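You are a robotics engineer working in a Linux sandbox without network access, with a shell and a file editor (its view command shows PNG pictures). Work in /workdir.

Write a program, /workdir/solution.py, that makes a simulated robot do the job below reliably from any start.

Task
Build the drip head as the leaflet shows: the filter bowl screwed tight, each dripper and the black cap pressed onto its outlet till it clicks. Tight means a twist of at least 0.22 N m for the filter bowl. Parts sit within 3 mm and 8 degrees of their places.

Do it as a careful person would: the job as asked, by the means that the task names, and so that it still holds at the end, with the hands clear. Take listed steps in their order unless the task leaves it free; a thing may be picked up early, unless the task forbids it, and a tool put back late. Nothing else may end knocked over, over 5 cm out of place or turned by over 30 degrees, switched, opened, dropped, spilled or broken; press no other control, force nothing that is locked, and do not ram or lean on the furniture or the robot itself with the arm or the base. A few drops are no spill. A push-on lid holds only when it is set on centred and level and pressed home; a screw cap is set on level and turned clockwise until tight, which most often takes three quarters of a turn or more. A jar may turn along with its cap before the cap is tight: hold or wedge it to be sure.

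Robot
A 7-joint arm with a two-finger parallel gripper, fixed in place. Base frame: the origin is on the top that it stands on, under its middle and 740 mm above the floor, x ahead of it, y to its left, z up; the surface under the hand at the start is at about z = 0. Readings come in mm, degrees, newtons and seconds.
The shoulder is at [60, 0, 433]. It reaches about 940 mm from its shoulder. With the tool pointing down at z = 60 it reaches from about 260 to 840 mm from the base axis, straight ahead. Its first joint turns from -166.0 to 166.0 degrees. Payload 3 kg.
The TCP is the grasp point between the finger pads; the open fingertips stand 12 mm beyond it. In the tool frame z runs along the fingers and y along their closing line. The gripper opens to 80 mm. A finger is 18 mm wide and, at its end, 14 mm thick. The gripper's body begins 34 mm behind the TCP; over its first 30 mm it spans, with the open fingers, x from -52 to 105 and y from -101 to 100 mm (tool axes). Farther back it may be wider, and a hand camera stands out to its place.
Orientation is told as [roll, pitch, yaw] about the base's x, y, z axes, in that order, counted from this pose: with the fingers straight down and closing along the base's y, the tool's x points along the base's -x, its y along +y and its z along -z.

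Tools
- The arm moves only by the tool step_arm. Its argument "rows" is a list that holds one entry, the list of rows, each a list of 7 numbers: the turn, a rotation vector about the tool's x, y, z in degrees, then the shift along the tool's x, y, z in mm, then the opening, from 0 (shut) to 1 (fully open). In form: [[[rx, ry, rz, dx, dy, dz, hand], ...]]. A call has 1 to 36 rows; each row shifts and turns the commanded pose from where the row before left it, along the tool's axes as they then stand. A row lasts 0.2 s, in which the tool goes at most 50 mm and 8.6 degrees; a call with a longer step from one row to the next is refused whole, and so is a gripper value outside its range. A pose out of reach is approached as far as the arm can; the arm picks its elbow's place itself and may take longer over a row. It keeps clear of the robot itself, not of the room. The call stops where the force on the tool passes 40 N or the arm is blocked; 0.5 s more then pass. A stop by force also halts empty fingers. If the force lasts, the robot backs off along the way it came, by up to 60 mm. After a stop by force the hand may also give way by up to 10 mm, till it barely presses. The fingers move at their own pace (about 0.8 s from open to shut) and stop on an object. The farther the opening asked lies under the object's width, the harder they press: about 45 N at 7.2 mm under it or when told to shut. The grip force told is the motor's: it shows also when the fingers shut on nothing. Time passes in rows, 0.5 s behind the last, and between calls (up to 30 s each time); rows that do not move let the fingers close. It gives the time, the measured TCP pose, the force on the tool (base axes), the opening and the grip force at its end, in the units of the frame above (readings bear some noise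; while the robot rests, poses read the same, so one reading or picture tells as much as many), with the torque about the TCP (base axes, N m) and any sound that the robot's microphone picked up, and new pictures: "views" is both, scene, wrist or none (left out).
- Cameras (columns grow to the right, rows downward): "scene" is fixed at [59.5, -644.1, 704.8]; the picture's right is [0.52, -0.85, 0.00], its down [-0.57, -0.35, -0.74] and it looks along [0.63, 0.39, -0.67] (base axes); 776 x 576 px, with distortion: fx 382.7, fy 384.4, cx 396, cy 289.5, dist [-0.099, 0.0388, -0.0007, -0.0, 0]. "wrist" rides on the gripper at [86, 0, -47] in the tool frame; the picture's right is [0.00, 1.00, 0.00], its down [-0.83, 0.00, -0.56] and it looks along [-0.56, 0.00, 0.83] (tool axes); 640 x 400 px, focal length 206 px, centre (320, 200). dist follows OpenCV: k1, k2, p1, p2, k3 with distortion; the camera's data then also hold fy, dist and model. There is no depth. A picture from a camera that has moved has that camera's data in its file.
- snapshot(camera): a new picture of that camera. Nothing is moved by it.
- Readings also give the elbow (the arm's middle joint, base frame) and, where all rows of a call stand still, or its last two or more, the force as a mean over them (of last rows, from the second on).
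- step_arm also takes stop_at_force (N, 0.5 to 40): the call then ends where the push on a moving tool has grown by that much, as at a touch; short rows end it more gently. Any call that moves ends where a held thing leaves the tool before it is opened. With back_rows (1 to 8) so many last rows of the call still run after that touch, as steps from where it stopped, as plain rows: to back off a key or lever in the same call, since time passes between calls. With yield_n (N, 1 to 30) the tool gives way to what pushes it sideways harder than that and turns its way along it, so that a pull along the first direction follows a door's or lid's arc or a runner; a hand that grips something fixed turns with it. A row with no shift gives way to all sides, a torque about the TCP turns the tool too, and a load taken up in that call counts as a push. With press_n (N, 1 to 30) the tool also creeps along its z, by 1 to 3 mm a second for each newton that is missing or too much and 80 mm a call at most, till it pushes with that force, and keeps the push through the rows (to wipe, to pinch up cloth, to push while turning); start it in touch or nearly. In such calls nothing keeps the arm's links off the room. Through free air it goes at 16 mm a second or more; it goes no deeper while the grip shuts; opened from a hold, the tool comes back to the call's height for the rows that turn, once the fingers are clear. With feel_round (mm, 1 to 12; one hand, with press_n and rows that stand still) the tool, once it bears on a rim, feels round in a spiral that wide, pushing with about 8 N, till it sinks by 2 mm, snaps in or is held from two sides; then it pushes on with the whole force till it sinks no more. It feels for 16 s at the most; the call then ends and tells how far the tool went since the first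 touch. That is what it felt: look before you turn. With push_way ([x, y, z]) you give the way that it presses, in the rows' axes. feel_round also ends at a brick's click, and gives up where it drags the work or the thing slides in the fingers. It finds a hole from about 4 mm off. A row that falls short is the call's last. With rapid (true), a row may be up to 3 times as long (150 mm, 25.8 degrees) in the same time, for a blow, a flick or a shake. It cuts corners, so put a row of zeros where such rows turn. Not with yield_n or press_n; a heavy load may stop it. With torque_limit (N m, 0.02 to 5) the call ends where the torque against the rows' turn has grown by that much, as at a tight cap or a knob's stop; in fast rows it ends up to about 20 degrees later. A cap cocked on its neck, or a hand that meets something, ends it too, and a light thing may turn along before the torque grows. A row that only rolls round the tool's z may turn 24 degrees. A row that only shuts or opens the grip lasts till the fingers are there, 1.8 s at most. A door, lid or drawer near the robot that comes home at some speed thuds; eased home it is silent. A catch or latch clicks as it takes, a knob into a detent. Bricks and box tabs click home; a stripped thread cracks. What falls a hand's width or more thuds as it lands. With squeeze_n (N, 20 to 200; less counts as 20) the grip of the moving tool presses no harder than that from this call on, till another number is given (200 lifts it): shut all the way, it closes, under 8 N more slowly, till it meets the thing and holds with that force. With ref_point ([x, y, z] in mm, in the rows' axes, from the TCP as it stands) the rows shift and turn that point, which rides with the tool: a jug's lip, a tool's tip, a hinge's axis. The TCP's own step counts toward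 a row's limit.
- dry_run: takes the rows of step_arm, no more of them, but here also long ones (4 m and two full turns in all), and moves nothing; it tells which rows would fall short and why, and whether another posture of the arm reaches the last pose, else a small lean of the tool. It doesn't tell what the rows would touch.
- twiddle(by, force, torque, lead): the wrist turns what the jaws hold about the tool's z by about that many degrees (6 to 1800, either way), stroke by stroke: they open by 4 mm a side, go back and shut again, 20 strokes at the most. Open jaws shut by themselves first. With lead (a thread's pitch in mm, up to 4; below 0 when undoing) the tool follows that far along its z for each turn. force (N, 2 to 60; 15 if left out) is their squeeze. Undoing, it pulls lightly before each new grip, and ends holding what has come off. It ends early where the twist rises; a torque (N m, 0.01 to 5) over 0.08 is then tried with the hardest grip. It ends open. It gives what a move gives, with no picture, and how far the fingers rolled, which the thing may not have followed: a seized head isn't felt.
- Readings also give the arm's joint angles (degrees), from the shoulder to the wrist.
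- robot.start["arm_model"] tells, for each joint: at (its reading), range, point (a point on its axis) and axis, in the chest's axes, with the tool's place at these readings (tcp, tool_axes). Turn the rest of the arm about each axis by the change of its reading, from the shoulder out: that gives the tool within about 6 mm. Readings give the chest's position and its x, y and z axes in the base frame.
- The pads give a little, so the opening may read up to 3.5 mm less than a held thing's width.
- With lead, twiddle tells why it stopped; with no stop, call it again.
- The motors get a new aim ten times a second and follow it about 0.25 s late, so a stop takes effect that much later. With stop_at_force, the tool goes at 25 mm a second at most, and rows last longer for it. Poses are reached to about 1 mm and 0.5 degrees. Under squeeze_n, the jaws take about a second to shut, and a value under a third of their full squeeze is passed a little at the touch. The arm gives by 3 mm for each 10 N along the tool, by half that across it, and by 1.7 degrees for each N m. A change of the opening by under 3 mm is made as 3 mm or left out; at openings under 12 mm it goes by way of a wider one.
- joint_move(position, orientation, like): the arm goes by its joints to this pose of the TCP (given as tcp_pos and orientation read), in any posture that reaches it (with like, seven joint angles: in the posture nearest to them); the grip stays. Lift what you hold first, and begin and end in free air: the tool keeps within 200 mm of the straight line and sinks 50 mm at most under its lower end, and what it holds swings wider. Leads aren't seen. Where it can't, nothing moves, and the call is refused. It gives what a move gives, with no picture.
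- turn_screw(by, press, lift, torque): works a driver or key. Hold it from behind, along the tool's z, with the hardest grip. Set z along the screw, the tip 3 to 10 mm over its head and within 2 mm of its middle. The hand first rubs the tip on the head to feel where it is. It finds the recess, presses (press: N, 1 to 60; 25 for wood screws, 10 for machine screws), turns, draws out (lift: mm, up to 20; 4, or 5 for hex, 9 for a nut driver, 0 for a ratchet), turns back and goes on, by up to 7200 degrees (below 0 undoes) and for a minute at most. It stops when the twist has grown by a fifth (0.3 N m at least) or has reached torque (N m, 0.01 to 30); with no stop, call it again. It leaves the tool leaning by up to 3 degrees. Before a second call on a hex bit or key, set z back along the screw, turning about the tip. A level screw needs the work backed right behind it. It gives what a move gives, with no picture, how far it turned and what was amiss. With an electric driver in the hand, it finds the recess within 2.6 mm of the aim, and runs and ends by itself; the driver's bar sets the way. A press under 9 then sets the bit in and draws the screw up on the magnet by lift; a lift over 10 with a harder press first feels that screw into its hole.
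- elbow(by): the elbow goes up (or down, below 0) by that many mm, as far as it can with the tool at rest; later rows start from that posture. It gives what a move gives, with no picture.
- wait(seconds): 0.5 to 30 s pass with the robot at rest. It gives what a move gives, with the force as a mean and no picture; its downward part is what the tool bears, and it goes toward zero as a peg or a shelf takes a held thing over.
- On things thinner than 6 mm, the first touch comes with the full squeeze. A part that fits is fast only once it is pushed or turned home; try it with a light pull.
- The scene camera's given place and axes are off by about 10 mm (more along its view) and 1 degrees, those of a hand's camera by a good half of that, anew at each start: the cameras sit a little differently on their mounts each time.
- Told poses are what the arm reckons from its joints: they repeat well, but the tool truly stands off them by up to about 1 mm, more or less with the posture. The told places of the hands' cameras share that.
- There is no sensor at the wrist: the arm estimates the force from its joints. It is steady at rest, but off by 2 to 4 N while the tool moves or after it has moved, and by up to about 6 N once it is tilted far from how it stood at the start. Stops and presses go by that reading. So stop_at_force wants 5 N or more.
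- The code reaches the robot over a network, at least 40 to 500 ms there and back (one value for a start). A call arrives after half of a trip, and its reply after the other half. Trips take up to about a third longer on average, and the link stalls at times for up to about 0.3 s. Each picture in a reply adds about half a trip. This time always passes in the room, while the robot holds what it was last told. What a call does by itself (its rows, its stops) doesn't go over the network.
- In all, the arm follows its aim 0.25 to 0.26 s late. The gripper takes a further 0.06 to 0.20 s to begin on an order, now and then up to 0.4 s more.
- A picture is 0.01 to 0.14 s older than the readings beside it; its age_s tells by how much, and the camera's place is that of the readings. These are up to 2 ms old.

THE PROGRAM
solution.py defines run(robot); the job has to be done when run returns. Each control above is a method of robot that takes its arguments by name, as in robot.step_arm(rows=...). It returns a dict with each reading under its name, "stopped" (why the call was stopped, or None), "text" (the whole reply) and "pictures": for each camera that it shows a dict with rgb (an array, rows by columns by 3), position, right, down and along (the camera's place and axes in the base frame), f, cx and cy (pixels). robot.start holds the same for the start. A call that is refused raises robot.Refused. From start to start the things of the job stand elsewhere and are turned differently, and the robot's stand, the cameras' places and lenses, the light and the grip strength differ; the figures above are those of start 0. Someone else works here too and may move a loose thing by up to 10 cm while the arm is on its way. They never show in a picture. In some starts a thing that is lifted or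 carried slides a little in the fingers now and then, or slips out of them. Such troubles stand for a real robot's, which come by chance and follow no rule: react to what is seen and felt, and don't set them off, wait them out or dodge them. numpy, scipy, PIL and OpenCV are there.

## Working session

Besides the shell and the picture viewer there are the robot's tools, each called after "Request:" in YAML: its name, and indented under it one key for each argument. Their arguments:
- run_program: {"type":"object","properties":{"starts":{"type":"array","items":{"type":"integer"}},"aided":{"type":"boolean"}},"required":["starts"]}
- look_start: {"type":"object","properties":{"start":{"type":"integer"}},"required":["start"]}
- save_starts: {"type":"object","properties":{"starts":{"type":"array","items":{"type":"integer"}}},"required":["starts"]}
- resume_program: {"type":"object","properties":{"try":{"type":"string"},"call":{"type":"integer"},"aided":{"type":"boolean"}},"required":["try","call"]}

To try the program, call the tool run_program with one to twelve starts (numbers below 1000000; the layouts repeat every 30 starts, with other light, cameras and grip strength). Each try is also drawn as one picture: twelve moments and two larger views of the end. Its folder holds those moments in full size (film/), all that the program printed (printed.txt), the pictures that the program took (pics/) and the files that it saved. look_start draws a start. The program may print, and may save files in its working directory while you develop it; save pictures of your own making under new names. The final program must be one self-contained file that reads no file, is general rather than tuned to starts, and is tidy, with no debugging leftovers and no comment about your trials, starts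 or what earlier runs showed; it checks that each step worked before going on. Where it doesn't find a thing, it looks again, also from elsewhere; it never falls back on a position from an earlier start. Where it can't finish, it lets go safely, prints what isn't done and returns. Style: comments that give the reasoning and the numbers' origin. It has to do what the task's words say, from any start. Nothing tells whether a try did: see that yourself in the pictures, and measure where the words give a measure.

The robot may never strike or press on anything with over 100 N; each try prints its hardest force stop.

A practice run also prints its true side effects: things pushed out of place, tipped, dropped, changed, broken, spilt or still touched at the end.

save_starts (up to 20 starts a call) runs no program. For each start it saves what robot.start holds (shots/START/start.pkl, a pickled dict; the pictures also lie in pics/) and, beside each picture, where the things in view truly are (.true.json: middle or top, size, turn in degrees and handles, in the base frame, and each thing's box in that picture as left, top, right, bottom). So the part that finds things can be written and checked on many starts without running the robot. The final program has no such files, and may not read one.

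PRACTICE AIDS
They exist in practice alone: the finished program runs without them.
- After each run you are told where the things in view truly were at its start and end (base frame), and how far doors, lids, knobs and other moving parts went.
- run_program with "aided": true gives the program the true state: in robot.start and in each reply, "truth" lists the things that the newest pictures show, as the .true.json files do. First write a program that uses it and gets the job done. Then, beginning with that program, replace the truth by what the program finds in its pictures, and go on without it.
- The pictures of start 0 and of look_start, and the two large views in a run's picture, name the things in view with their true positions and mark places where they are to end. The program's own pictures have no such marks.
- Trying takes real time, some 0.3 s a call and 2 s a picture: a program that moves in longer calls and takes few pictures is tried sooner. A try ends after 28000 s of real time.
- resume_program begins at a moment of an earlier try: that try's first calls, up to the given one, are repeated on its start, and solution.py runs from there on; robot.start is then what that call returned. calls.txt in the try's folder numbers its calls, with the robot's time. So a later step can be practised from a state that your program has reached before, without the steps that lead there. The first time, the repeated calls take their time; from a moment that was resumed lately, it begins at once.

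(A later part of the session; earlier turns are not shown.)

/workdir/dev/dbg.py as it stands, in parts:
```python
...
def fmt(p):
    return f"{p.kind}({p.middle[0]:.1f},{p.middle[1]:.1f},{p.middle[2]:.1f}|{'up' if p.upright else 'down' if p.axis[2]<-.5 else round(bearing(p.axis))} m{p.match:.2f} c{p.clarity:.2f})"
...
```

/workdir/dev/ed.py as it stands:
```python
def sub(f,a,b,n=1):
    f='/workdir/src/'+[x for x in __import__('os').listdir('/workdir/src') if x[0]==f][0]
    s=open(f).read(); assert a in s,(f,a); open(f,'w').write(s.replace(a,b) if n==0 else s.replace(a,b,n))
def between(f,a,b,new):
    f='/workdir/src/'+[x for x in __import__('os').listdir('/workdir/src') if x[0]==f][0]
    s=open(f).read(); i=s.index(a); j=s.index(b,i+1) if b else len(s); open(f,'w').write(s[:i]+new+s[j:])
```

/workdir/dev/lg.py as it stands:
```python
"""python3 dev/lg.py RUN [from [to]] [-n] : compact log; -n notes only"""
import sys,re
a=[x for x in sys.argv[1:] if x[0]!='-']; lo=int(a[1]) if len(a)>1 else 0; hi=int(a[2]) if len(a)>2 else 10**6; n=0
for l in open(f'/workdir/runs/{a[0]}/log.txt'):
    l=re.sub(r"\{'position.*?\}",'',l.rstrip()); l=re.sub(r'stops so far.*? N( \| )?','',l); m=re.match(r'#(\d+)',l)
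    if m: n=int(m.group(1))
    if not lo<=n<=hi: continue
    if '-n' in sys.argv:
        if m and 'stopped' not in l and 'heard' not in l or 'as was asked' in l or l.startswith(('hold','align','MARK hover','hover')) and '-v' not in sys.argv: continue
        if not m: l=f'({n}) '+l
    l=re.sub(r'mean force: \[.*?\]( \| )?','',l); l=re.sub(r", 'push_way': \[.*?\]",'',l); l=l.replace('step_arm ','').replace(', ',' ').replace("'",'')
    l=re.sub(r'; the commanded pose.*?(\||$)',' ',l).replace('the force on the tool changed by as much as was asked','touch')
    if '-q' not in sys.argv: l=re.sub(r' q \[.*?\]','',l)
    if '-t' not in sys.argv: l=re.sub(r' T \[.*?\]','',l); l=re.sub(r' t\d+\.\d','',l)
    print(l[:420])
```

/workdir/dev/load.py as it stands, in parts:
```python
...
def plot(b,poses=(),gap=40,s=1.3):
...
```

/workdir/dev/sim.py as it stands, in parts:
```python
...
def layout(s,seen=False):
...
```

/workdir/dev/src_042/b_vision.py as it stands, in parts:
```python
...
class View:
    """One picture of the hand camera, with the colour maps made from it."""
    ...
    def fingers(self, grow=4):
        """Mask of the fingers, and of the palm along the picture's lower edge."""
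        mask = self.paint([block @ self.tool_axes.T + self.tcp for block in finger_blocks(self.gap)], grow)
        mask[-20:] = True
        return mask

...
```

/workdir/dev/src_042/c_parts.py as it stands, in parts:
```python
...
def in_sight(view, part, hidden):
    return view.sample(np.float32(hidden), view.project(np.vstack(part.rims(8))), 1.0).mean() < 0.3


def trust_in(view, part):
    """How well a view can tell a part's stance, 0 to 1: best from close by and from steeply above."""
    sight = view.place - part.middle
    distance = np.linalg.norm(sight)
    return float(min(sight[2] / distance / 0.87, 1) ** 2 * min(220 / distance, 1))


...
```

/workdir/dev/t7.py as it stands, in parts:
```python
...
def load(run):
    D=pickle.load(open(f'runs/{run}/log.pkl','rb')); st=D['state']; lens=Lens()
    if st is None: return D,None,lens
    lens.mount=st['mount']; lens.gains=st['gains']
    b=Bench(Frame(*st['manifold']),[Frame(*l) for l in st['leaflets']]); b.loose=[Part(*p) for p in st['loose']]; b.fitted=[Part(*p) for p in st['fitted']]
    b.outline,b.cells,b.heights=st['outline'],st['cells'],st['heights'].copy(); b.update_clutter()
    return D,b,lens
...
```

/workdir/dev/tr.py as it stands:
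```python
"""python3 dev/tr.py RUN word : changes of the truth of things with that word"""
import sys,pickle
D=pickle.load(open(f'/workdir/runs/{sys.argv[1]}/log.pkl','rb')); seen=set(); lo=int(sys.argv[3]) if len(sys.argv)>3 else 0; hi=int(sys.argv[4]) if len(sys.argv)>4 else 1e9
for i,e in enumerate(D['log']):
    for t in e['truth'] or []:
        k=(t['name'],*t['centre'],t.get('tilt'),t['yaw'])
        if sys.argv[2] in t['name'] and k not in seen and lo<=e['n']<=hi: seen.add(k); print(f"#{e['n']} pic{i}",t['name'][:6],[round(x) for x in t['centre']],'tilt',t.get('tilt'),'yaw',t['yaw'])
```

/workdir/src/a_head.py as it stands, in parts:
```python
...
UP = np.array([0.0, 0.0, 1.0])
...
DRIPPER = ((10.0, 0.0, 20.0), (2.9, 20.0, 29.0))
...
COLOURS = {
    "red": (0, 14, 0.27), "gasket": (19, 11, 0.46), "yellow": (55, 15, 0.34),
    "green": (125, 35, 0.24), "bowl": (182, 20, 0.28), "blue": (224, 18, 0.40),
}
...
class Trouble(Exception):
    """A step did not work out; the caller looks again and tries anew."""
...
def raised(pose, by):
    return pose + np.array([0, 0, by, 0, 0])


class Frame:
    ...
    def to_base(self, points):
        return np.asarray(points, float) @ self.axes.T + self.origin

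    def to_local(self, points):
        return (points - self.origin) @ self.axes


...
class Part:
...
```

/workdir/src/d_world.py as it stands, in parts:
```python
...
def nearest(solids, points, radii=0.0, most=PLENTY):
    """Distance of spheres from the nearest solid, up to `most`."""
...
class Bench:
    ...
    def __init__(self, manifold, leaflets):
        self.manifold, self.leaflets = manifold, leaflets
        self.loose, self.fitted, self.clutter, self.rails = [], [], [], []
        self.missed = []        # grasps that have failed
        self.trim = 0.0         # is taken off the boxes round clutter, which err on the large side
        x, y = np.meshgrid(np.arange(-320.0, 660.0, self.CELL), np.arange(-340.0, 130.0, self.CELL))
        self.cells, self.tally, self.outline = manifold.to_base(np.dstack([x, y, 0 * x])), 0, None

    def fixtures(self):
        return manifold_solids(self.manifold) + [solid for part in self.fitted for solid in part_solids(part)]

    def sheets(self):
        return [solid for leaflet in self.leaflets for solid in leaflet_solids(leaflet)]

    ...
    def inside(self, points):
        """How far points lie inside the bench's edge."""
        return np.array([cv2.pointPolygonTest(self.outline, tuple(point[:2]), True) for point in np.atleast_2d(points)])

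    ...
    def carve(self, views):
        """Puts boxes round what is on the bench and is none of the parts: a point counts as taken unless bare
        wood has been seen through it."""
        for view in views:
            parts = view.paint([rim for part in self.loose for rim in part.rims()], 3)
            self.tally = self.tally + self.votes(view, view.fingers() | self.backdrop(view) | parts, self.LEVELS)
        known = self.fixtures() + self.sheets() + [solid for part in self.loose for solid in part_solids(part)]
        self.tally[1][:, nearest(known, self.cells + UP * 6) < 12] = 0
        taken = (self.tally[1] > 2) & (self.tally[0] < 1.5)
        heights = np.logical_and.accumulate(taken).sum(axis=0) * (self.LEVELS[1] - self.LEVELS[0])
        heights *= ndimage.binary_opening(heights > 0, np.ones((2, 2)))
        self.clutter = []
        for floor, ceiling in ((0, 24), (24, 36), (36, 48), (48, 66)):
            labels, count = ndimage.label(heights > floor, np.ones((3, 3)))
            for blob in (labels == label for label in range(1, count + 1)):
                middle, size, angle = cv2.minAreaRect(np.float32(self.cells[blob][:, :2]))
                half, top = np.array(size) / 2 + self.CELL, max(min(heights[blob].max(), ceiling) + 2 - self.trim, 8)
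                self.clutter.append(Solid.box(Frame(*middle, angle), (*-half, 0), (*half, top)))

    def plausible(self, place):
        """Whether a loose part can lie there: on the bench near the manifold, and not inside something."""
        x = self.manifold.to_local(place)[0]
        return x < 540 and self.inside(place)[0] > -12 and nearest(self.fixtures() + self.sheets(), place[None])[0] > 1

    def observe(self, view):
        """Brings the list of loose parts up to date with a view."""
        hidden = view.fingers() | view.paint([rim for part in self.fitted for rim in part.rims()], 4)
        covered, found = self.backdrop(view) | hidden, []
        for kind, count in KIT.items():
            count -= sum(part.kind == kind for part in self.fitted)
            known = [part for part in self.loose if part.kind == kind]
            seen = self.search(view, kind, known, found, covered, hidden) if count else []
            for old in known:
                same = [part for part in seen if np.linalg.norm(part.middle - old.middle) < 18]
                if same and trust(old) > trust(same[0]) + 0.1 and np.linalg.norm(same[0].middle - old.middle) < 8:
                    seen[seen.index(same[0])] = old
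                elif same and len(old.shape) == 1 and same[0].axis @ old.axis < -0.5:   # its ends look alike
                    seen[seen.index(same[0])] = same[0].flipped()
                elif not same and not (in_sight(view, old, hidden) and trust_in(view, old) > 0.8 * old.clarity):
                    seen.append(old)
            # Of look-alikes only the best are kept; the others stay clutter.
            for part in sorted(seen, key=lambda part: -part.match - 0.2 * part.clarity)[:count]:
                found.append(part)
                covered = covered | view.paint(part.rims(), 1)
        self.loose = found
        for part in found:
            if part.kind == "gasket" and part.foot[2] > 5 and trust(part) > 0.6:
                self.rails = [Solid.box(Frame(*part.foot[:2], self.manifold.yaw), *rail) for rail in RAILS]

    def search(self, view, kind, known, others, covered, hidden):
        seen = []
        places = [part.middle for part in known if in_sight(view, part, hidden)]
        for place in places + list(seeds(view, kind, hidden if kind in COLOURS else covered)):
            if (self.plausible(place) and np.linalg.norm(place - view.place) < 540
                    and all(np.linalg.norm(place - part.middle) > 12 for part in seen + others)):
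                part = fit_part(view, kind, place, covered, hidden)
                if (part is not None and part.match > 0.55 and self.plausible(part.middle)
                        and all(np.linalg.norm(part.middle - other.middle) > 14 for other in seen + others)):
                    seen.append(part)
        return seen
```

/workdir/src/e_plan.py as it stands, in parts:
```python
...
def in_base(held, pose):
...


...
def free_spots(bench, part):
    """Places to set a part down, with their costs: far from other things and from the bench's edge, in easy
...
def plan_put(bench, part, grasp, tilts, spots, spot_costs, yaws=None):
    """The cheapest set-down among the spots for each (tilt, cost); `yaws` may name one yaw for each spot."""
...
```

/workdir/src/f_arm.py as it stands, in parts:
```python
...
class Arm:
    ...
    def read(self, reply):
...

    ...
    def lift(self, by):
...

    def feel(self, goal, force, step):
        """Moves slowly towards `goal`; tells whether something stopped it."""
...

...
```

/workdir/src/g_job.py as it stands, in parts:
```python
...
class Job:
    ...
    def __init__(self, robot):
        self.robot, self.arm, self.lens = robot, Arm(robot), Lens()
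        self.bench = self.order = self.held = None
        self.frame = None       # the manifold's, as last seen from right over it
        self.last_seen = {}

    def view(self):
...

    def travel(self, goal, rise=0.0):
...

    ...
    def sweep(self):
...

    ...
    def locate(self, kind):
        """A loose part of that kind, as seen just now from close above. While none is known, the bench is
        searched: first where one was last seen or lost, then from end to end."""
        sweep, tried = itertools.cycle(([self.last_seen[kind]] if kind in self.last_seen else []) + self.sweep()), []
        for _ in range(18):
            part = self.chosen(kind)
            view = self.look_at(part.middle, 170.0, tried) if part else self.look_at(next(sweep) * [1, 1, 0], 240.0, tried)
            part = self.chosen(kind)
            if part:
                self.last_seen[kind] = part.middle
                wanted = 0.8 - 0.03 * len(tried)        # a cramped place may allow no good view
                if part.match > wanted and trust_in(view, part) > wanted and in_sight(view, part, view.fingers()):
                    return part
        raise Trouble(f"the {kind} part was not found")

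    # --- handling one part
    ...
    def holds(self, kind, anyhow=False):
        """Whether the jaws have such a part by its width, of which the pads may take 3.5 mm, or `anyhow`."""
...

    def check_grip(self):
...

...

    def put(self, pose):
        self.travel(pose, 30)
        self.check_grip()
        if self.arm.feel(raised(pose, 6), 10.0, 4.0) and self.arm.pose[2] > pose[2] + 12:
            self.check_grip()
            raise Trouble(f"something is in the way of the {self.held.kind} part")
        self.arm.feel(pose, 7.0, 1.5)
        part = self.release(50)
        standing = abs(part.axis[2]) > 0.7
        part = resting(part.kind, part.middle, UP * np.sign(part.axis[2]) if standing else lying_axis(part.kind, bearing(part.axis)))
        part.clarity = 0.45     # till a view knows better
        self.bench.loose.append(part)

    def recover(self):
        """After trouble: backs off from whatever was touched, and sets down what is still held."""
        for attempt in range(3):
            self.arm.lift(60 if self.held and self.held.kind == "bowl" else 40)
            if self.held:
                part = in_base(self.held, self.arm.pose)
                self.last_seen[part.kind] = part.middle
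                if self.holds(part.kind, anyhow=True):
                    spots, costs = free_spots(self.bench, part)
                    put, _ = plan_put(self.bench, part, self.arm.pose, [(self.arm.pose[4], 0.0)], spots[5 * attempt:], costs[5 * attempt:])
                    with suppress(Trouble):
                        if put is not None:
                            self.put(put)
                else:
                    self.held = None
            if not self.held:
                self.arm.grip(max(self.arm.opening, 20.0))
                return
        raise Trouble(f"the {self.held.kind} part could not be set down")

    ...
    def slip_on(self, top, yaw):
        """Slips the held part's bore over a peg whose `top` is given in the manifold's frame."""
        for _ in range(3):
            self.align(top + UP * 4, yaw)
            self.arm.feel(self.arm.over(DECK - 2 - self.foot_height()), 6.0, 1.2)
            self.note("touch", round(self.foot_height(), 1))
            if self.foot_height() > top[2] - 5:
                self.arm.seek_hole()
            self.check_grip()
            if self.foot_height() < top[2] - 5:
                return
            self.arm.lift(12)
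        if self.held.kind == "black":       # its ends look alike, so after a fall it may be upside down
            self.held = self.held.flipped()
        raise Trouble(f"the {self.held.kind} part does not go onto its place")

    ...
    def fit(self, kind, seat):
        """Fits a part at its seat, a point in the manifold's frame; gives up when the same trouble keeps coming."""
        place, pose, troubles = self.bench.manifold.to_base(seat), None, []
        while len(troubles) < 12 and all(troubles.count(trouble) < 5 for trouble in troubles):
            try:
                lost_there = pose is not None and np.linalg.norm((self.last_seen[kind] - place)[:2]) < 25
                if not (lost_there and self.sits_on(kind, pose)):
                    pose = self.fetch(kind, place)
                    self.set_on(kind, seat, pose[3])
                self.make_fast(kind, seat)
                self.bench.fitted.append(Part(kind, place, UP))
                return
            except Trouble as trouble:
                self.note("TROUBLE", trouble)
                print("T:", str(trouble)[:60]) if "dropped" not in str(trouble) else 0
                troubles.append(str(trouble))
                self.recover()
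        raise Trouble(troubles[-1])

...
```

```bash
cd /workdir && python3 dev/lg.py 045_start43 30 130 -n | cut -c1-170 | head; python3 dev/tr.py 045_start43 gasket; python3 dev/lg.py 045_start50 30 130 -n -v| cut -c1-170 | head -20; python3 dev/tr.py 045_start50 gasket; python3 dev/tr.py 045_start50 screen; python3 dev/lg.py 045_start47 -n | cut -c1-170 | tail -32;  python3 dev/tr.py 045_start47 blank
```

```text
(38) bowl(508.3,447.4,27.2|42 m0.94 c1.00) gasket(591.8,514.1,12.0|up m0.79 c0.92) blue(397.2,581.1,10.0|105 m0.85 c1.00) green(551.5,596.7,10.0|-62 m0.90 c0.83) red(433.
(38) MARK step0 call 38
(40) PLAN gasket(591.8,513.9,12.0|up m0.83 c1.00) [591.8 513.9 23.7 -135.0 0.0] 0.0 [355.8 474.9 65.9 226.7 0.0] 18 mount
(49) DROP gasket [-108. -141.   94.]
(51) TROUBLE a move ended early: dropped
(52) DROP gasket [-108. -141.  134.]
(93) TROUBLE the gasket part was not found
#4 pic0 rubber [592, 514, 12] tilt 0 yaw 137.0
#57 pic17 rubber [534, 480, 27] tilt 72 yaw 147.0
(34) bowl(328.8,559.3,27.2|87 m0.90 c0.99) gasket(493.7,467.5,12.0|up m0.77 c0.94) blue(167.3,606.4,10.0|13 m0.84 c1.00) green(186.6,699.8,10.0|-170 m0.91 c0.85) red(457.
(34) MARK step0 call 34
(36) PLAN gasket(493.6,467.5,12.0|up m0.81 c1.00) [493.6 467.5 23.7 45.0 0.0] 0.0 [261.8 437.0 66.1 44.0 0.0] 19 mount
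(39) hover gasket(493.6,467.5,12.0|up m0.81 c1.00) gasket(494.0,467.8,12.0|up m1.00 c0.00) 0.75 1.0
(46) DROP gasket [-69. -94.  94.]
(48) TROUBLE a move ended early: dropped
(54) PLAN gasket(380.0,446.8,2.0|up m0.76 c1.00) [380.0 446.8 15.3 0.0 9.0] 0.0 [261.8 437.0 66.1 -1.0 9.0] 82 mount
(57) hover gasket(380.0,446.8,2.0|up m0.76 c1.00) gasket(380.3,446.5,2.0|up m1.00 c0.00) 0.42 1.0
(57) TROUBLE the gasket part has moved
(63) PLAN gasket(379.9,446.7,2.0|up m0.79 c1.00) [379.9 446.7 15.3 0.0 9.0] 0.0 [261.8 437.0 66.1 -1.0 9.0] 82 mount
(66) hover gasket(379.9,446.7,2.0|up m0.79 c1.00) gasket(380.1,446.5,2.0|up m1.00 c0.00) 0.42 1.0
(66) TROUBLE the gasket part has moved
(72) PLAN gasket(380.1,446.8,2.0|up m0.80 c1.00) [380.1 446.8 15.3 0.0 9.0] 0.0 [261.8 437.0 66.1 -1.0 9.0] 81 mount
(75) hover gasket(380.1,446.8,2.0|up m0.80 c1.00) gasket(380.5,446.5,2.0|up m1.00 c0.00) 0.42 1.0
(75) TROUBLE the gasket part has moved
(81) PLAN gasket(379.8,446.8,2.0|up m0.81 c1.00) [379.8 446.8 15.3 0.0 9.0] 0.0 [261.8 437.0 66.1 -1.0 9.0] 81 mount
(84) hover gasket(379.8,446.8,2.0|up m0.81 c1.00) gasket(380.2,446.5,2.0|up m1.00 c0.00) 0.42 1.0
(84) TROUBLE the gasket part has moved
(90) PLAN gasket(379.8,446.7,2.0|up m0.79 c1.00) [379.8 446.7 15.3 0.0 9.0] 0.0 [261.8 437.0 66.1 -1.0 9.0] 81 mount
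(93) hover gasket(379.8,446.7,2.0|up m0.79 c1.00) gasket(380.1,446.6,2.0|up m1.00 c0.00) 0.44 1.0
#4 pic0 rubber [494, 468, 12] tilt 0 yaw 131.0
#52 pic16 rubber [380, 447, 2] tilt 0 yaw 133.0
#4 pic0 filter [340, 442, 31] tilt 0 yaw -99.0
#52 pic16 filter [339, 441, 31] tilt 0 yaw -99.0
(401) NO WAY black(661.3,556.7,10.0|up m0.84 c1.00)
(403) NO WAY black(661.4,556.7,10.0|up m0.84 c1.00)
(405) NO WAY black(661.3,556.8,10.0|up m0.84 c1.00)
(407) NO WAY black(661.3,556.7,10.0|up m0.84 c1.00)
(409) NO WAY black(661.4,556.8,10.0|up m0.84 c1.00)
(411) NO WAY black(661.3,556.8,10.0|up m0.84 c1.00)
(413) NO WAY black(661.3,556.8,10.0|up m0.84 c1.00)
(415) NO WAY black(661.3,556.7,10.0|up m0.84 c1.00)
(415) TROUBLE no way to take the black part upright
(419) NO WAY black(661.4,557.0,10.0|up m0.83 c1.00)
(421) NO WAY black(661.4,556.9,10.0|up m0.84 c1.00)
(423) NO WAY black(661.4,556.8,10.0|up m0.84 c1.00)
(425) NO WAY black(661.4,556.8,10.0|up m0.84 c1.00)
(427) NO WAY black(661.4,556.8,10.0|up m0.84 c1.00)
(429) NO WAY black(661.4,556.8,10.0|up m0.84 c1.00)
(431) NO WAY black(661.4,556.8,10.0|up m0.83 c1.00)
(433) NO WAY black(661.4,556.8,10.0|up m0.84 c1.00)
(435) NO WAY black(661.4,556.8,10.0|up m0.84 c1.00)
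(437) NO WAY black(661.4,556.8,10.0|up m0.84 c1.00)
(437) TROUBLE no way to take the black part upright
(441) NO WAY black(661.6,556.6,10.0|up m0.83 c1.00)
(443) NO WAY black(661.5,556.9,10.0|up m0.83 c1.00)
(445) NO WAY black(661.2,556.8,10.0|up m0.83 c1.00)
(447) NO WAY black(661.2,556.8,10.0|up m0.83 c1.00)
(449) NO WAY black(661.2,556.9,10.0|up m0.83 c1.00)
(451) NO WAY black(661.2,556.9,10.0|up m0.83 c1.00)
(453) NO WAY black(661.2,556.8,10.0|up m0.83 c1.00)
(455) NO WAY black(661.2,556.8,10.0|up m0.83 c1.00)
(457) NO WAY black(661.2,556.8,10.0|up m0.83 c1.00)
(459) NO WAY black(661.2,556.9,10.0|up m0.83 c1.00)
(459) TROUBLE no way to take the black part upright
(461) MARK end call 461
#4 pic0 blanki [634, 257, 10] tilt 0 yaw 167.0
#322 pic50 blanki [557, 223, 70] tilt 0 yaw -161.0
#324 pic51 blanki [556, 224, 62] tilt 1 yaw -161.0
#351 pic54 blanki [729, 187, 10] tilt 0 yaw -159.0
```

```bash
cd /workdir && python3 dev/lg.py 045_start47 318 372 -n -v | cut -c1-170 | head -24; grep snap runs/045_start47/log.txt | sed -n 53,62p | tr '\n' ' '; grep snap runs/045_start50/log.txt | sed -n 16,21p | tr '\n' ' '; python3 - <<'E'
import pickle,cv2,numpy as np
def g(r,i): return np.ascontiguousarray(pickle.load(open(f'/workdir/runs/045_start{r}/log.pkl','rb'))['log'][i]['pic']['rgb'][...,::-1])
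cv2.imwrite('/workdir/dev/a.png',np.vstack([np.hstack([g(43,17),g(50,18)]),np.hstack([g(47,59),g(48,29)])]))
E
```

```text
(322) hold [-0.1  0.2 15.9] [-0.  0. -1.] -> [-0.2  0.2 16.4] [-0.01 -0.   -1.  ] 0.32
(322) align [-0.7  0.1  0. ] [ 0.1  0.9 -7.4  0.  -0.7]
(324) hold [-0.2  0.2 16.4] [-0.01 -0.   -1.  ] -> [-0.6  0.3 16.4] [-0.014 -0.    -1.   ] 0.35
(324) align [-0.7  0.1  0.2] [ 0.4 -0.1  0.4  0.  -0.4]
(325) DROP black [153.  -0.  68.]
(327) TROUBLE a move ended early: dropped
(330) DROP black [145. -84.  67.]
(336) PLAN black(637.0,180.4,10.0|up m0.90 c0.90) [637.0 180.4 16.0 -180.0 0.0] 34.0 [556.5 222.3 51.9 137.7 0.0] 8 mount
(339) hover black(637.0,180.4,10.0|up m0.90 c0.90) black(637.3,180.1,10.0|up m1.00 c0.00) 0.86 1.0
(345) DROP black [128. -39.  96.]
(347) TROUBLE a move ended early: dropped
(353) NO WAY black(661.2,556.5,10.0|up m0.82 c1.00)
(355) NO WAY black(661.5,556.8,10.0|up m0.84 c1.00)
(357) NO WAY black(661.5,556.8,10.0|up m0.84 c1.00)
(359) NO WAY black(661.5,556.8,10.0|up m0.84 c1.00)
(361) NO WAY black(661.5,556.8,10.0|up m0.83 c1.00)
(363) NO WAY black(661.5,556.8,10.0|up m0.83 c1.00)
(365) NO WAY black(661.5,556.8,10.0|up m0.84 c1.00)
(367) NO WAY black(661.5,556.8,10.0|up m0.84 c1.00)
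(369) NO WAY black(661.5,556.8,10.0|up m0.84 c1.00)
(371) NO WAY black(661.5,556.8,10.0|up m0.84 c1.00)
(371) TROUBLE no way to take the black part upright
#322 snap 50 #324 snap 51 #336 snap 52 #339 snap 53 #351 snap 54 #353 snap 55 #355 snap 56 #357 snap 57 #359 snap 58 #361 snap 59 #39 snap 15 #52 snap 16 #54 snap 17 #57 snap 18 #61 snap 19 #63 snap 20 
```

View /workdir/dev/a.png

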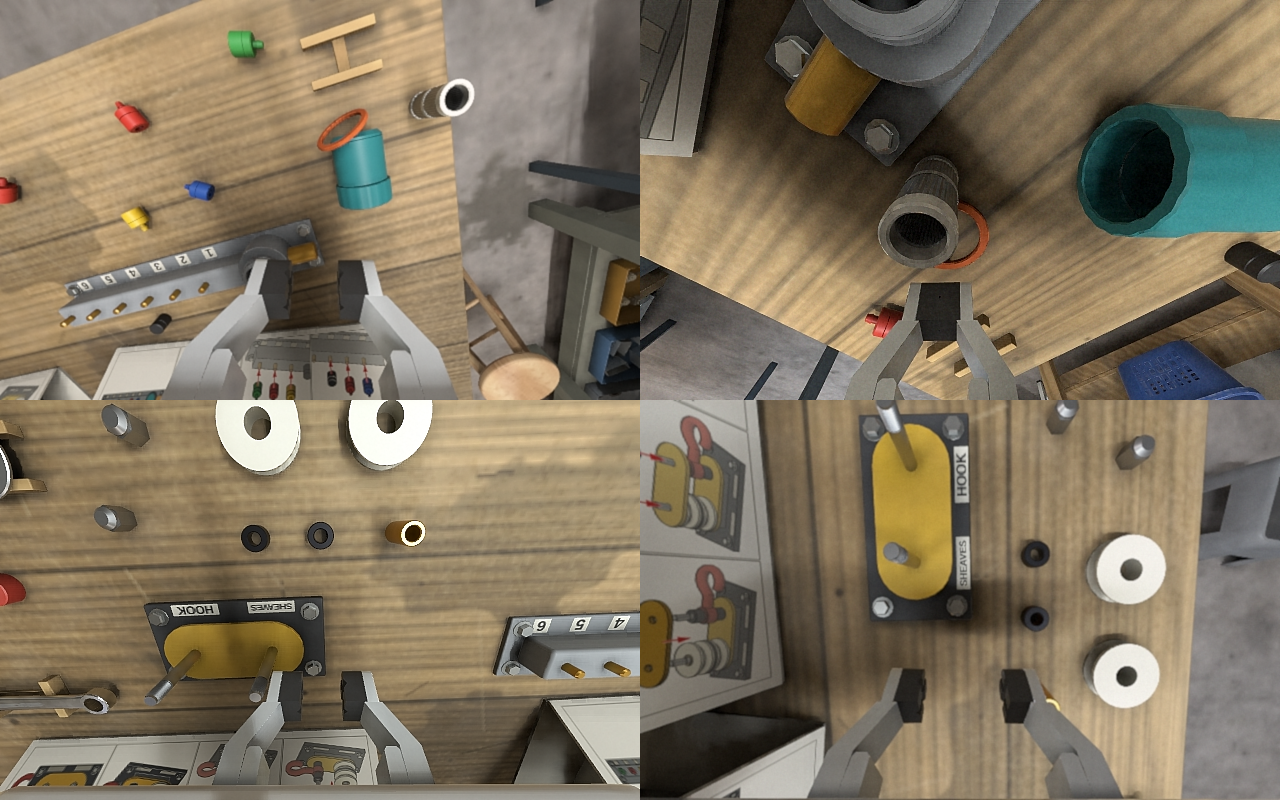

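```bash
cd /workdir && cat dev/common.py | head -60; cat dev/t22.py; cat dev/simall.sh; ls shots | wc -l; ls shots/3; ls runs/*/first.pkl | wc -l
```

```text
import pickle,time,sys,glob,os
exec(''.join(open(f).read() for f in sorted(glob.glob('/workdir/src/*.py'))))
NAMES={'filter screen':'screen','rubber gasket':'gasket','filter bowl':'bowl','blanking cap':'black','blue dripper':'blue','red dripper':'red','green dripper':'green','yellow dripper':'yellow'}
def true_part(t):
    k=NAMES[t['name']]; c=np.array(t['centre'],float)
    if t['tilt']<10: ax=UP
    else: ax=lying_axis(k,t['yaw']+(0. if k=='bowl' else 180.))
    return Part(k,c-ax*SHAPES[k][-1][2]/2,ax)
def tile(v,p,size=300,like=True):
    px=v.project(np.vstack(p.rims())); c=(px.min(0)+px.max(0))/2; h=np.ptp(px,axis=0).max()*0.75+4; s=size/2/h
    M=np.float32([[s,0,size/2-s*c[0]],[0,s,size/2-s*c[1]]])
    a=cv2.warpAffine(np.ascontiguousarray(v.raw[...,::-1]),M,(size,size),flags=cv2.INTER_CUBIC)
    for e,_ in part_edges(v,p):
        for q in v.project(e[:,:3]): cv2.circle(a,tuple(np.int32((q-c)*s+size/2+.5)),1,(255,0,255),-1)
    if not like: return a
    b=cv2.cvtColor(np.uint8(cv2.warpAffine(v.likeness(p.kind),M,(size,size))*255),cv2.COLOR_GRAY2BGR)
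    return np.hstack([a,cv2.resize(b,(size//2,size))])
def sheet(ims,cols,out='/workdir/dev/a.png'):
    ims=list(ims)
    while len(ims)%cols: ims.append(np.zeros_like(ims[0]))
    cv2.imwrite(out,np.vstack([np.hstack(ims[i:i+cols]) for i in range(0,len(ims),cols)]))
__name__='x'
exec(open('/workdir/dev/sim.py').read())
for s in range(30):
    try: b=layout(s)
    except Exception as e: print(s,'none'); continue
    o=[]
    for p in b.loose:
        c=[q for q in b.seen if q.kind==p.kind]; d=min([np.linalg.norm(q.middle-p.middle) for q in c]+[999])
        q=min(c,key=lambda q:np.linalg.norm(q.middle-p.middle)) if c else None
        if d>4 or q.axis@p.axis<.9: o.append(f"{p.kind}@{b.manifold.to_local(p.middle)[:2].round()} d{d:.0f}"+(f" a{np.degrees(np.arccos(np.clip(q.axis@p.axis,-1,1))):.0f} t{trust(q):.2f}" if d<30 else ''))
    cl=[f"{b.manifold.to_local(c.middle)[:2].round()}{(2*c.half).round()}" for c in b.clutter if b.manifold.to_local(c.middle)[0]<390]
    print(s,*o,'| clutter',*cl)
export OMP_NUM_THREADS=1; (python3 dev/sim.py 0 1 2 3 4 5 6 7 8 9 10 11 13 14 15 > /tmp/s1 2>&1 &  python3 dev/sim.py $(seq 16 29) > /tmp/s2 2>&1; wait); cat /tmp/s1 /tmp/s2 | grep -v '^[0-9]*  [0-9]*s$'
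30
pics
start.pkl
70
```

```bash
cd /workdir && cat dev/sim.py dev/load.py; cat > /tmp/pos.py <<'E'
__name__='x'
exec(open('/workdir/dev/sim.py').read())
from collections import defaultdict
P=defaultdict(list)
for s in range(30):
    try: b=layout(s)
    except Exception as e: print(s,'none'); continue
    for p in b.loose: P[p.kind if p.shape is not DRIPPER else 'drip'].append(b.manifold.to_local(p.middle)[:2].round())
for k,v in P.items():
    v=np.array(v); print(k,v.min(0),v.max(0),np.sort(v[:,0])[-8:])
E
python3 /tmp/pos.py
```

```text
"""offline planner check with perfect outcomes"""
exec(open('/workdir/dev/common.py').read())
import json
exec(open('/workdir/dev/load.py').read().split('\n',1)[1])
def layout(s,seen=False):
    T={}
    for f in glob.glob(f'/workdir/shots/{s}/pics/*.true.json'):
        for t in json.load(open(f))['things']: T[(t['name'],*t['centre'])]=t
    for f in sorted(glob.glob(f'/workdir/runs/*_start{s}/first.pkl'))[::-1]+sorted(glob.glob(f'/workdir/runs/*_start{s}/log.pkl'))[::-1]:
        M=pickle.load(open(f,'rb')).get('marks',{})
        if 'step0' in M: break
    b,_=bench_of(M['step0'][1]); b.seen=b.loose
    b.loose=[true_part(t) for t in T.values() if t['name'] in NAMES]
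    g=[p for p in b.loose if p.kind=='gasket'][0]
    b.rails=[Solid.box(Frame(*g.middle[:2],b.manifold.yaw),*r) for r in RAILS]
    return b
def J(b,p): return b.posture(p[None],b.obstacles())[0][0]
def pose_s(p): return '['+' '.join(f'{x:.0f}' for x in p)+']'
def simulate(s,verbose=False,b=None):
    b=b or layout(s); m=b.manifold; pose=np.array([*m.to_base([100,-60,200]),m.yaw+90,10]); out=[]; t0=time.time()
    steps=[('gasket',0,36),('screen',0,36),('bowl',0,40)]+[(k,x,36) for k,x in zip(('blue','red','black','yellow','red','green'),OUTLETS)]
    for k,x,z in steps:
        seat=m.to_base([x,0,z]); part=[p for p in b.loose if p.kind==k][0]; shifts=0; txt=k+':'
        for n in range(6):
            try:
                pose=find_lookout(b,pose,part.middle,80,170)
                mv=plan_move(b,pose,part,seat,shifts)
                if not np.isfinite(mv.cost): raise Trouble('no way')
                h=in_tool(squared(part,mv.grasp),mv.grasp)
                r0=find_route(b,J(b,pose),mv.grasp,45,mv.gap)
                b.loose.remove(part)
                r=find_route(b,J(b,raised(mv.grasp,20)),mv.put,72 if (mv.purpose=="mount") and k=="bowl" else 25,width(k),part_spheres(h))
            except Trouble as e:
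                txt+=f' FAIL({e})'
                if part in b.loose: b.loose.remove(part)
                break
            new=in_base(h,mv.put); pose=raised(mv.put,50)
            kindm='M' if (mv.purpose=='mount') else 'S' if mv.put[4]==mv.grasp[4] else 'T'
            txt+=f' {kindm}{mv.cost:.0f}/{mv.grasp[4]:.0f}'+(f'>{mv.put[4]:.0f}' if kindm=='T' else '')+f'^{link_frames(r)[-1][0][:,2].max():.0f}'
            if verbose: print(k,kindm,round(mv.cost),pose_s(mv.grasp),mv.gap,b.room(mv.grasp,mv.gap).round(),pose_s(mv.put),b.room(mv.put,width(k)+8).round(),[pose_s(w) for w in r])
            if (mv.purpose=='mount'): b.fitted.append(Part(k,seat,UP)); break
            shifts+=kindm=='S'
            part=resting(k,new.middle,UP if new.axis[2]>.7 else lying_axis(k,bearing(new.axis))); b.loose.append(part)
        if verbose or 'FAIL' in txt or max(map(int,__import__('re').findall(r'[MST](\d+)',txt)))>60 or max(map(int,__import__('re').findall(r'\^(\d+)',txt)))>200: out.append(txt)
    print(s,' | '.join(out),f'{time.time()-t0:.0f}s',flush=True)
if __name__=='__main__':
    a=[int(x) for x in sys.argv[1:]]
    for s in a: simulate(s,len(a)==1)
exec(open('/workdir/dev/common.py').read())
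exec(open('/workdir/dev/dbg.py').read().split('class Spy')[0]); exec('def fmt'+open('/workdir/dev/dbg.py').read().split('def fmt')[1])
def bench_of(st):
    b=Bench(Frame(*st['manifold']),[Frame(*l) for l in st['leaflets']]); b.loose=[Part(*p) for p in st['loose']]; b.fitted=[Part(*p) for p in st['fitted']]
    b.outline=st['outline']; b.tally=np.int16(st.get('tally',np.zeros((2,len(b.LEVELS),*b.cells.shape[:2])))); b.cells=st['cells'].astype(float) if 'tally' in st else b.cells; b.carve([]); b.rails=[Solid(*r) for r in st['rails']]
    lens=Lens(); lens.mount=st['mount']; lens.gains=st['gains']
    return b,lens
def load(run,mark=None):
    D=pickle.load(open(f'/workdir/runs/{run}/log.pkl','rb')); st=D['marks'][mark][1] if mark else list(D['marks'].values())[-1][1]
    return (D,st,*bench_of(st))
def plot(b,poses=(),gap=40,s=1.3):
    m=b.manifold; im=np.full((int(640*s),int(1000*s),3),255,np.uint8)
    def px(P): L=m.to_local(np.atleast_2d(P)); return np.int32(np.c_[(L[:,0]+300)*s,(330-L[:,1])*s])
    cv2.polylines(im,[px(np.c_[b.outline[:,0],np.zeros(len(b.outline))])],True,(0,150,200))
    for S,c in ((b.fixtures(),(90,90,90)),(b.sheets(),(200,200,200)),(b.clutter,(255,0,255)),(b.rails,(0,150,200))):
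        for x in S: cv2.polylines(im,[cv2.convexHull(px(x.corners()))],True,c)
    for x in b.clutter: cv2.putText(im,f'{2*x.half[2]:.0f}',tuple(px(x.middle)[0]),0,.35,(255,0,255))
    C=dict(red=(0,0,255),blue=(255,0,0),green=(0,180,0),yellow=(0,220,220),black=(0,0,0),bowl=(150,150,0),gasket=(0,100,255),screen=(120,120,120))
    for p in b.loose:
        for r in p.rims(): cv2.fillConvexPoly(im,cv2.convexHull(px(r)),C[p.kind])
    cv2.line(im,tuple(px(m.origin)[0]),tuple(px(SHOULDER)[0]),(0,200,0))
    for q in poses:
        for sp in np.vstack([finger_spheres(gap),HAND[:33]]): cv2.circle(im,tuple(px(tool_axes(q)@sp[:3]+q[:3])[0]),int(sp[3]*s)+1,(255,150,0))
    return im
screen [-214. -221.] [196.  47.] [ 68.  76. 120. 129. 140. 143. 157. 196.]
gasket [-151. -192.] [-138. -187.] [-145. -144. -144. -144. -143. -142. -139. -138.]
bowl [-182. -216.] [258.  98.] [ 77. 153. 165. 169. 215. 215. 227. 258.]
drip [-231. -248.] [416.  79.] [360. 363. 367. 369. 371. 375. 405. 416.]
black [-144. -249.] [356.  64.] [247. 282. 286. 300. 303. 307. 331. 356.]
```

```bash
cd /workdir && cp -r src dev/src_045 && cat dev/ed.py && python3 - <<'E'
exec(open('/workdir/dev/ed.py').read())
# put / recover
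sub('g','''    def put(self, pose):
        self.travel(pose, 30)
        self.check_grip()
        if self.arm.feel(raised(pose, 6), 10.0, 4.0) and self.arm.pose[2] > pose[2] + 12:
            self.check_grip()
            raise Trouble(f"something is in the way of the {self.held.kind} part")
        self.arm.feel(pose, 7.0, 1.5)
''','''    def put(self, pose, doubt=0.0):
        """Sets the held part on the bench; `doubt` is how far it may have slid along the fingers."""
        self.travel(pose, 30)
        self.check_grip()
        if self.arm.feel(raised(pose, 6), 10.0, 4.0) and self.arm.pose[2] > pose[2] + 12 + doubt:
            self.check_grip()
            raise Trouble(f"something is in the way of the {self.held.kind} part")
        self.arm.feel(raised(pose, -doubt), 7.0, 1.5)
''')
between('g','''        for attempt in range(3):
            self.arm.lift(60''','''                else:
                    self.held = None
''','''        for _ in range(3):
            self.arm.lift(60 if self.held and self.held.kind == "bowl" else 40)
            if self.held:
                part = in_base(self.held, self.arm.pose)
                self.bench.last_seen[part.kind] = part.middle
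                if self.holds(part.kind, anyhow=True):
                    spots, costs = free_spots(self.bench, part)
                    costs += 100 * (np.linalg.norm((spots - part.middle)[:, :2], axis=1) < 60)      # not where it went wrong
                    put, _ = plan_put(self.bench, part, self.arm.pose, [(self.arm.pose[4], 0.0)], spots, costs)
                    with suppress(Trouble):
                        if put is not None:
                            self.put(put, 18.0)
''')
E
grep -n "last_seen" src/*.py; sed -n '/def recover/,/def withdraw/p' src/g_job.py; sed -n '/^class View/,/^def /p' src/b_vision.py
```

```text
def sub(f,a,b,n=1):
    f='/workdir/src/'+[x for x in __import__('os').listdir('/workdir/src') if x[0]==f][0]
    s=open(f).read(); assert a in s,(f,a); open(f,'w').write(s.replace(a,b) if n==0 else s.replace(a,b,n))
def between(f,a,b,new):
    f='/workdir/src/'+[x for x in __import__('os').listdir('/workdir/src') if x[0]==f][0]
    s=open(f).read(); i=s.index(a); j=s.index(b,i+1) if b else len(s); open(f,'w').write(s[:i]+new+s[j:])
src/g_job.py:12:        self.last_seen = {}
src/g_job.py:121:        place = self.last_seen.get(kind, self.bench.manifold.to_base([100, -120, 0]))
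src/g_job.py:128:        sweep, tried = itertools.cycle(([self.last_seen[kind]] if kind in self.last_seen else []) + self.sweep()), []
src/g_job.py:134:                self.last_seen[kind] = part.middle
src/g_job.py:184:        self.last_seen[part.kind] = part.middle
src/g_job.py:209:                self.bench.last_seen[part.kind] = part.middle
src/g_job.py:460:                lost_there = pose is not None and np.linalg.norm((self.last_seen[kind] - place)[:2]) < 25
    def recover(self):
        """After trouble: backs off from whatever was touched, and sets down what is still held."""
        for _ in range(3):
            self.arm.lift(60 if self.held and self.held.kind == "bowl" else 40)
            if self.held:
                part = in_base(self.held, self.arm.pose)
                self.bench.last_seen[part.kind] = part.middle
                if self.holds(part.kind, anyhow=True):
                    spots, costs = free_spots(self.bench, part)
                    costs += 100 * (np.linalg.norm((spots - part.middle)[:, :2], axis=1) < 60)      # not where it went wrong
                    put, _ = plan_put(self.bench, part, self.arm.pose, [(self.arm.pose[4], 0.0)], spots, costs)
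                    with suppress(Trouble):
                        if put is not None:
                            self.put(put, 18.0)
                else:
                    self.held = None
            if not self.held:
                self.arm.grip(max(self.arm.opening, 20.0))
                return
        raise Trouble(f"the {self.held.kind} part could not be set down")

    def withdraw(self):
class View:
    """One picture of the hand camera, with the colour maps made from it."""

    def __init__(self, picture, gap, lens):
        told = np.column_stack([picture["right"], picture["down"], picture["along"]])
        self.told_axes = Rotation.from_matrix(told).as_matrix()
        self.told_place = np.array(picture["position"], float)
        self.tool_axes = self.told_axes @ CAMERA_AXES.T
        self.tcp = self.told_place - self.tool_axes @ CAMERA_PLACE
        self.focal = picture["f"]
        self.centre = np.array([picture["cx"], picture["cy"]]) - 0.5
        self.raw, self.gap, self.lens = picture["rgb"], gap, lens
        self.size = self.raw.shape[:2]
        self.develop()

    def develop(self):
        """Applies what is known about the lens by now."""
        self.set_mount(self.lens.mount)
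        self.rgb = cv2.GaussianBlur(self.raw.astype(np.float32), (0, 0), 0.7) * np.float32(self.lens.gains)
        self.hue, _, self.value = cv2.split(cv2.cvtColor(self.rgb, cv2.COLOR_RGB2HSV))
        self.chroma = self.value - self.rgb.min(axis=2)
        self.saturation = self.chroma / (self.value + 6)    # the 6 keeps grain in the dark from counting
        self.light = self.rgb.mean(axis=2)
        self.warmth = self.rgb[..., 0] - self.rgb[..., 2]
        self.maps = {}

    def set_mount(self, mount):
        self.axes = self.told_axes @ Rotation.from_rotvec(mount[:3], degrees=True).as_matrix()
        self.place = self.told_place + self.told_axes @ mount[3:]

    def project(self, points):
        local = (points - self.place) @ self.axes
        return local[..., :2] / np.maximum(local[..., 2:], 1.0) * self.focal + self.centre

    def at_height(self, pixel, z):
        """Where a pixel's ray meets the level z; None if it looks over the horizon."""
        ray = self.axes @ np.append((np.asarray(pixel) - self.centre) / self.focal, 1.0)
        return self.place + ray * (z - self.place[2]) / ray[2] if ray[2] < -0.1 else None

    def sample(self, image, pixels, outside=0.0):
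        return ndimage.map_coordinates(image, [pixels[..., 1], pixels[..., 0]], order=1, cval=outside)

    def paint(self, solids, grow=0):
        """Mask of convex solids, each given by its corners."""
        mask = np.zeros(self.size, np.uint8)
        for corners in solids:
            ahead = (corners - self.place) @ self.axes[:, 2] > 5
            if ahead.sum() > 2:
                hull = cv2.convexHull(np.int32(np.round(self.project(corners[ahead]) * 8)))
                cv2.fillConvexPoly(mask, hull, 1, shift=3)
        return cv2.dilate(mask, np.ones((2 * grow + 1,) * 2, np.uint8)) > 0

    def fingers(self, grow=4):
        """Mask of the fingers, and of the palm along the picture's lower edge."""
        mask = self.paint([block @ self.tool_axes.T + self.tcp for block in finger_blocks(self.gap)], grow)
        mask[-20:] = True
        return mask

    def likeness(self, kind):
        """How much each pixel looks like `kind`, 0 to 1."""
        if kind not in self.maps:
            if kind in COLOURS:
                hue, width, least = COLOURS[kind]
                least = np.interp(abs(self.hue - WOOD_HUE), (6, 12), (0.6, least))     # or wood would pass
                like = ramp(-abs(wrap(self.hue - hue)), -width, 6) * ramp(self.saturation, least, 0.16)
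            elif kind == "wood":
                like = (ramp(-abs(self.hue - WOOD_HUE), -16, 6) * ramp(self.saturation, 0.15, 0.08)
                        * ramp(-self.saturation, -0.58, 0.08))
            elif kind == "paper":
                like = ramp(-self.saturation, -0.13, 0.08) * ramp(self.light, 75, 60)
            else:
                # The sides of cap and screen mirror the wood's colour, but are darker or paler than it.
                wood = self.likeness("wood") + 1e-3
                shade, tint = (image * cv2.blur(wood, (131, 131)) / (cv2.blur(wood * image, (131, 131)) + 1e-6)
                               for image in (self.light, self.warmth / (self.value + 15)))
                if kind == "black":
                    like = np.maximum(ramp(-tint, -0.5, 0.2) * ramp(-shade, -1.1, 0.2), ramp(-shade, -0.45, 0.14))
                else:
                    like = np.maximum(ramp(-tint, -0.7, 0.2), ramp(-shade, -0.62, 0.16))
                like *= ramp(-tint, -1.1, 0.2) * ramp(self.warmth / (self.value + 15), -0.24, 0.08)
            self.maps[kind] = like.astype(np.float32)
        return self.maps[kind]


def edge_line(start, end, count, outward):
```

```bash
cd /workdir && python3 - <<'E'
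exec(open('/workdir/dev/ed.py').read())
sub('g','''        self.last_seen = {}
''','')
sub('g','''        place = self.last_seen.get(kind, self.bench.manifold.to_base([100, -120, 0]))
        return min((part for part in self.bench.loose if part.kind == kind), default=None,
                   key=lambda part: np.linalg.norm(part.middle - place))
''','''        return min((part for part in self.bench.loose if part.kind == kind), default=None, key=self.bench.strayed)
''')
sub('g','''        sweep, tried = itertools.cycle(([self.last_seen[kind]] if kind in self.last_seen else []) + self.sweep()), []
''','''        sweep, tried = itertools.cycle([self.bench.expected(kind), *self.sweep()]), []
''')
sub('g','''                self.last_seen[kind] = part.middle
                wanted = 0.8 - 0.03 * len(tried)        # a cramped place may allow no good view
                if part.match > wanted and trust_in(view, part) > wanted and in_sight(view, part, view.fingers()):
''','''                wanted = 0.8 - 0.03 * len(tried)        # a cramped place may allow no good view
                if part.match > wanted and trust_in(view, part) > wanted and in_sight(view, part, view.fingers()):
                    self.bench.last_seen[kind] = part.middle
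                    self.bench.decoys.setdefault(kind, self.bench.taken)
''')
sub('g','self.last_seen','self.bench.last_seen',0)
sub('g','''                self.bench.fitted.append(Part(kind, place, UP))
''','''                self.bench.fitted.append(Part(kind, place, UP))
                del self.bench.last_seen[kind]
''')
sub('d','''        self.trim = 0.0  ''','''        self.last_seen = {}     # for a kind, where it was last dealt with
        self.decoys = {}        # and where clutter stood when it was first found: what stands there is something else
        self.trim = 0.0  ''')
sub('d','''        self.cells, self.tally, self.outline = manifold.to_base(np.dstack([x, y, 0 * x])), 0, None
''','''        self.cells = manifold.to_base(np.dstack([x, y, 0 * x]))
        self.tally, self.taken, self.outline = 0, None, None
''')
sub('d','''        self.clutter = []
        for floor''','''        self.taken, self.clutter = self.cells[heights > 0], []
        for floor''')
between('d','    def plausible(','    def observe(','''    def expected(self, kind):
        return self.last_seen.get(kind, self.manifold.to_base([100, -120, 0]))

    def strayed(self, part):
        return np.linalg.norm((part.middle - self.expected(part.kind))[:2])

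    def plausible(self, kind, place):
        """Whether such a part can lie there: on the bench near the manifold, and not inside something."""
        if kind not in COLOURS and any(np.linalg.norm((cell - place)[:2]) < 14 for cell in self.decoys.get(kind, [])):
            return False
        x = self.manifold.to_local(place)[0]
        return x < 540 and self.inside(place)[0] > -12 and nearest(self.fixtures() + self.sheets(), place[None])[0] > 1

''')
sub('d','''any(np.linalg.norm((cell - place)[:2]) < 14 for cell in self.decoys.get(kind, []))''','''kind in self.decoys and (np.hypot(*(self.decoys[kind] - place)[:, :2].T) < 14).any()''')
sub('d','self.plausible(place)','self.plausible(kind, place)')
sub('d','self.plausible(part.middle)','self.plausible(kind, part.middle)')
sub('d','''            # Of look-alikes only the best are kept; the others stay clutter.
            for part in sorted(seen, key=lambda part: -part.match - 0.2 * part.clarity)[:count]:
''','''            # Of look-alikes only the best and nearest are kept; the others stay clutter.
            seen.sort(key=lambda part: max(self.strayed(part), 150) / 1000 - part.match - 0.2 * part.clarity)
            for part in seen[:count]:
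''')
E
cat > /tmp/g.py <<'E'
exec(open('/workdir/dev/load.py').read())
for run,mark,kind,pics,lost in (('045_start47','step5','black',range(54,58),(128,-39,0)),('045_start48','step1','screen',range(24,75),(0,0,0))):
    D,st,b,lens=load(run,mark); b.decoys[kind]=b.taken; b.last_seen[kind]=b.manifold.to_base(lost)
    b.loose=[p for p in b.loose if p.kind!=kind]
    for i in pics:
        e=D['log'][i]; v=View(e['pic'],e['gap'],lens); b.observe(v); b.carve([v]); o=[fmt(p) for p in b.loose if p.kind==kind]
        if o or kind=='black': print(run,i,*o)
E
OMP_NUM_THREADS=1 python3 /tmp/g.py
```

```text
045_start47 54 black(660.0,551.1,10.0|-7 m0.75 c0.21)
045_start47 55 black(661.2,556.5,10.0|up m0.82 c1.00)
045_start47 56 black(661.5,556.8,10.0|up m0.84 c1.00)
045_start47 57 black(661.5,556.8,10.0|up m0.84 c1.00)
045_start48 30 screen(649.7,610.8,31.0|up m0.63 c0.35)
045_start48 31 screen(676.3,605.2,31.0|up m0.64 c0.62)
045_start48 32 screen(676.3,605.2,31.0|up m0.64 c0.62)
045_start48 33 screen(676.3,605.2,31.0|up m0.64 c0.62)
045_start48 34 screen(676.3,605.2,31.0|up m0.64 c0.62)
```

```bash
cd /workdir && cat > /tmp/g2.py <<'E'
exec(open('/workdir/dev/load.py').read())
ims=[]
for run,mark,pic,gh in (('045_start47','step5',54,(661,557,0)),('045_start48','step1',31,(676,605,0))):
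    D,st,b,lens=load(run,mark); print(b.manifold.to_local(np.array(gh)), [ (t['name'],t['centre']) for t in D['log'][pic]['truth'] if 'blank' in t['name']])
    e=D['log'][pic]; v=View(e['pic'],e['gap'],lens)
    im=plot(b,s=1.0)[180:640,300:1000]
    d=np.linalg.norm(b.cells-np.array(gh),axis=-1); i,j=np.unravel_index(d.argmin(),d.shape); print(b.tally[0,0,i-2:i+3,j-3:j+4],b.tally[1,0,i-2:i+3,j-3:j+4],sep='\n')
    ims.append(np.hstack([cv2.resize(im,(609,400)),v.raw[...,::-1]]))
cv2.imwrite('/workdir/dev/a.png',np.vstack(ims))
E
OMP_NUM_THREADS=1 python3 /tmp/g2.py
```

```text
[ 4.80463427e+02 -1.19846520e+02  5.78848102e-02] [('blanking cap', [729.0, 187.0, 10.0])]
[[10 11 10  8  6  5  6]
 [ 7  8  9  5  4  3  3]
 [ 7 10  7  3  2  3  4]
 [ 9 10 11  5  3  3  4]
 [ 9  9 11  9  8  5  6]]
[[2 1 2 4 4 5 4]
 [5 4 3 7 7 7 7]
 [5 2 5 9 9 7 6]
 [3 2 1 7 8 8 6]
 [3 3 1 3 3 6 5]]
[ 5.27715019e+02 -1.50081494e+02  4.48928507e-03] [('blanking cap', [694.0, 360.0, 10.0])]
[[6 6 6 6 6 6 6]
 [6 6 6 6 6 6 6]
 [6 6 6 6 6 6 6]
 [6 6 6 6 6 6 6]
 [6 6 6 6 6 6 6]]
[[0 0 0 0 0 0 0]
 [0 0 0 0 0 0 0]
 [0 0 0 0 0 0 0]
 [0 0 0 0 0 0 0]
 [0 0 0 0 0 0 0]]
```

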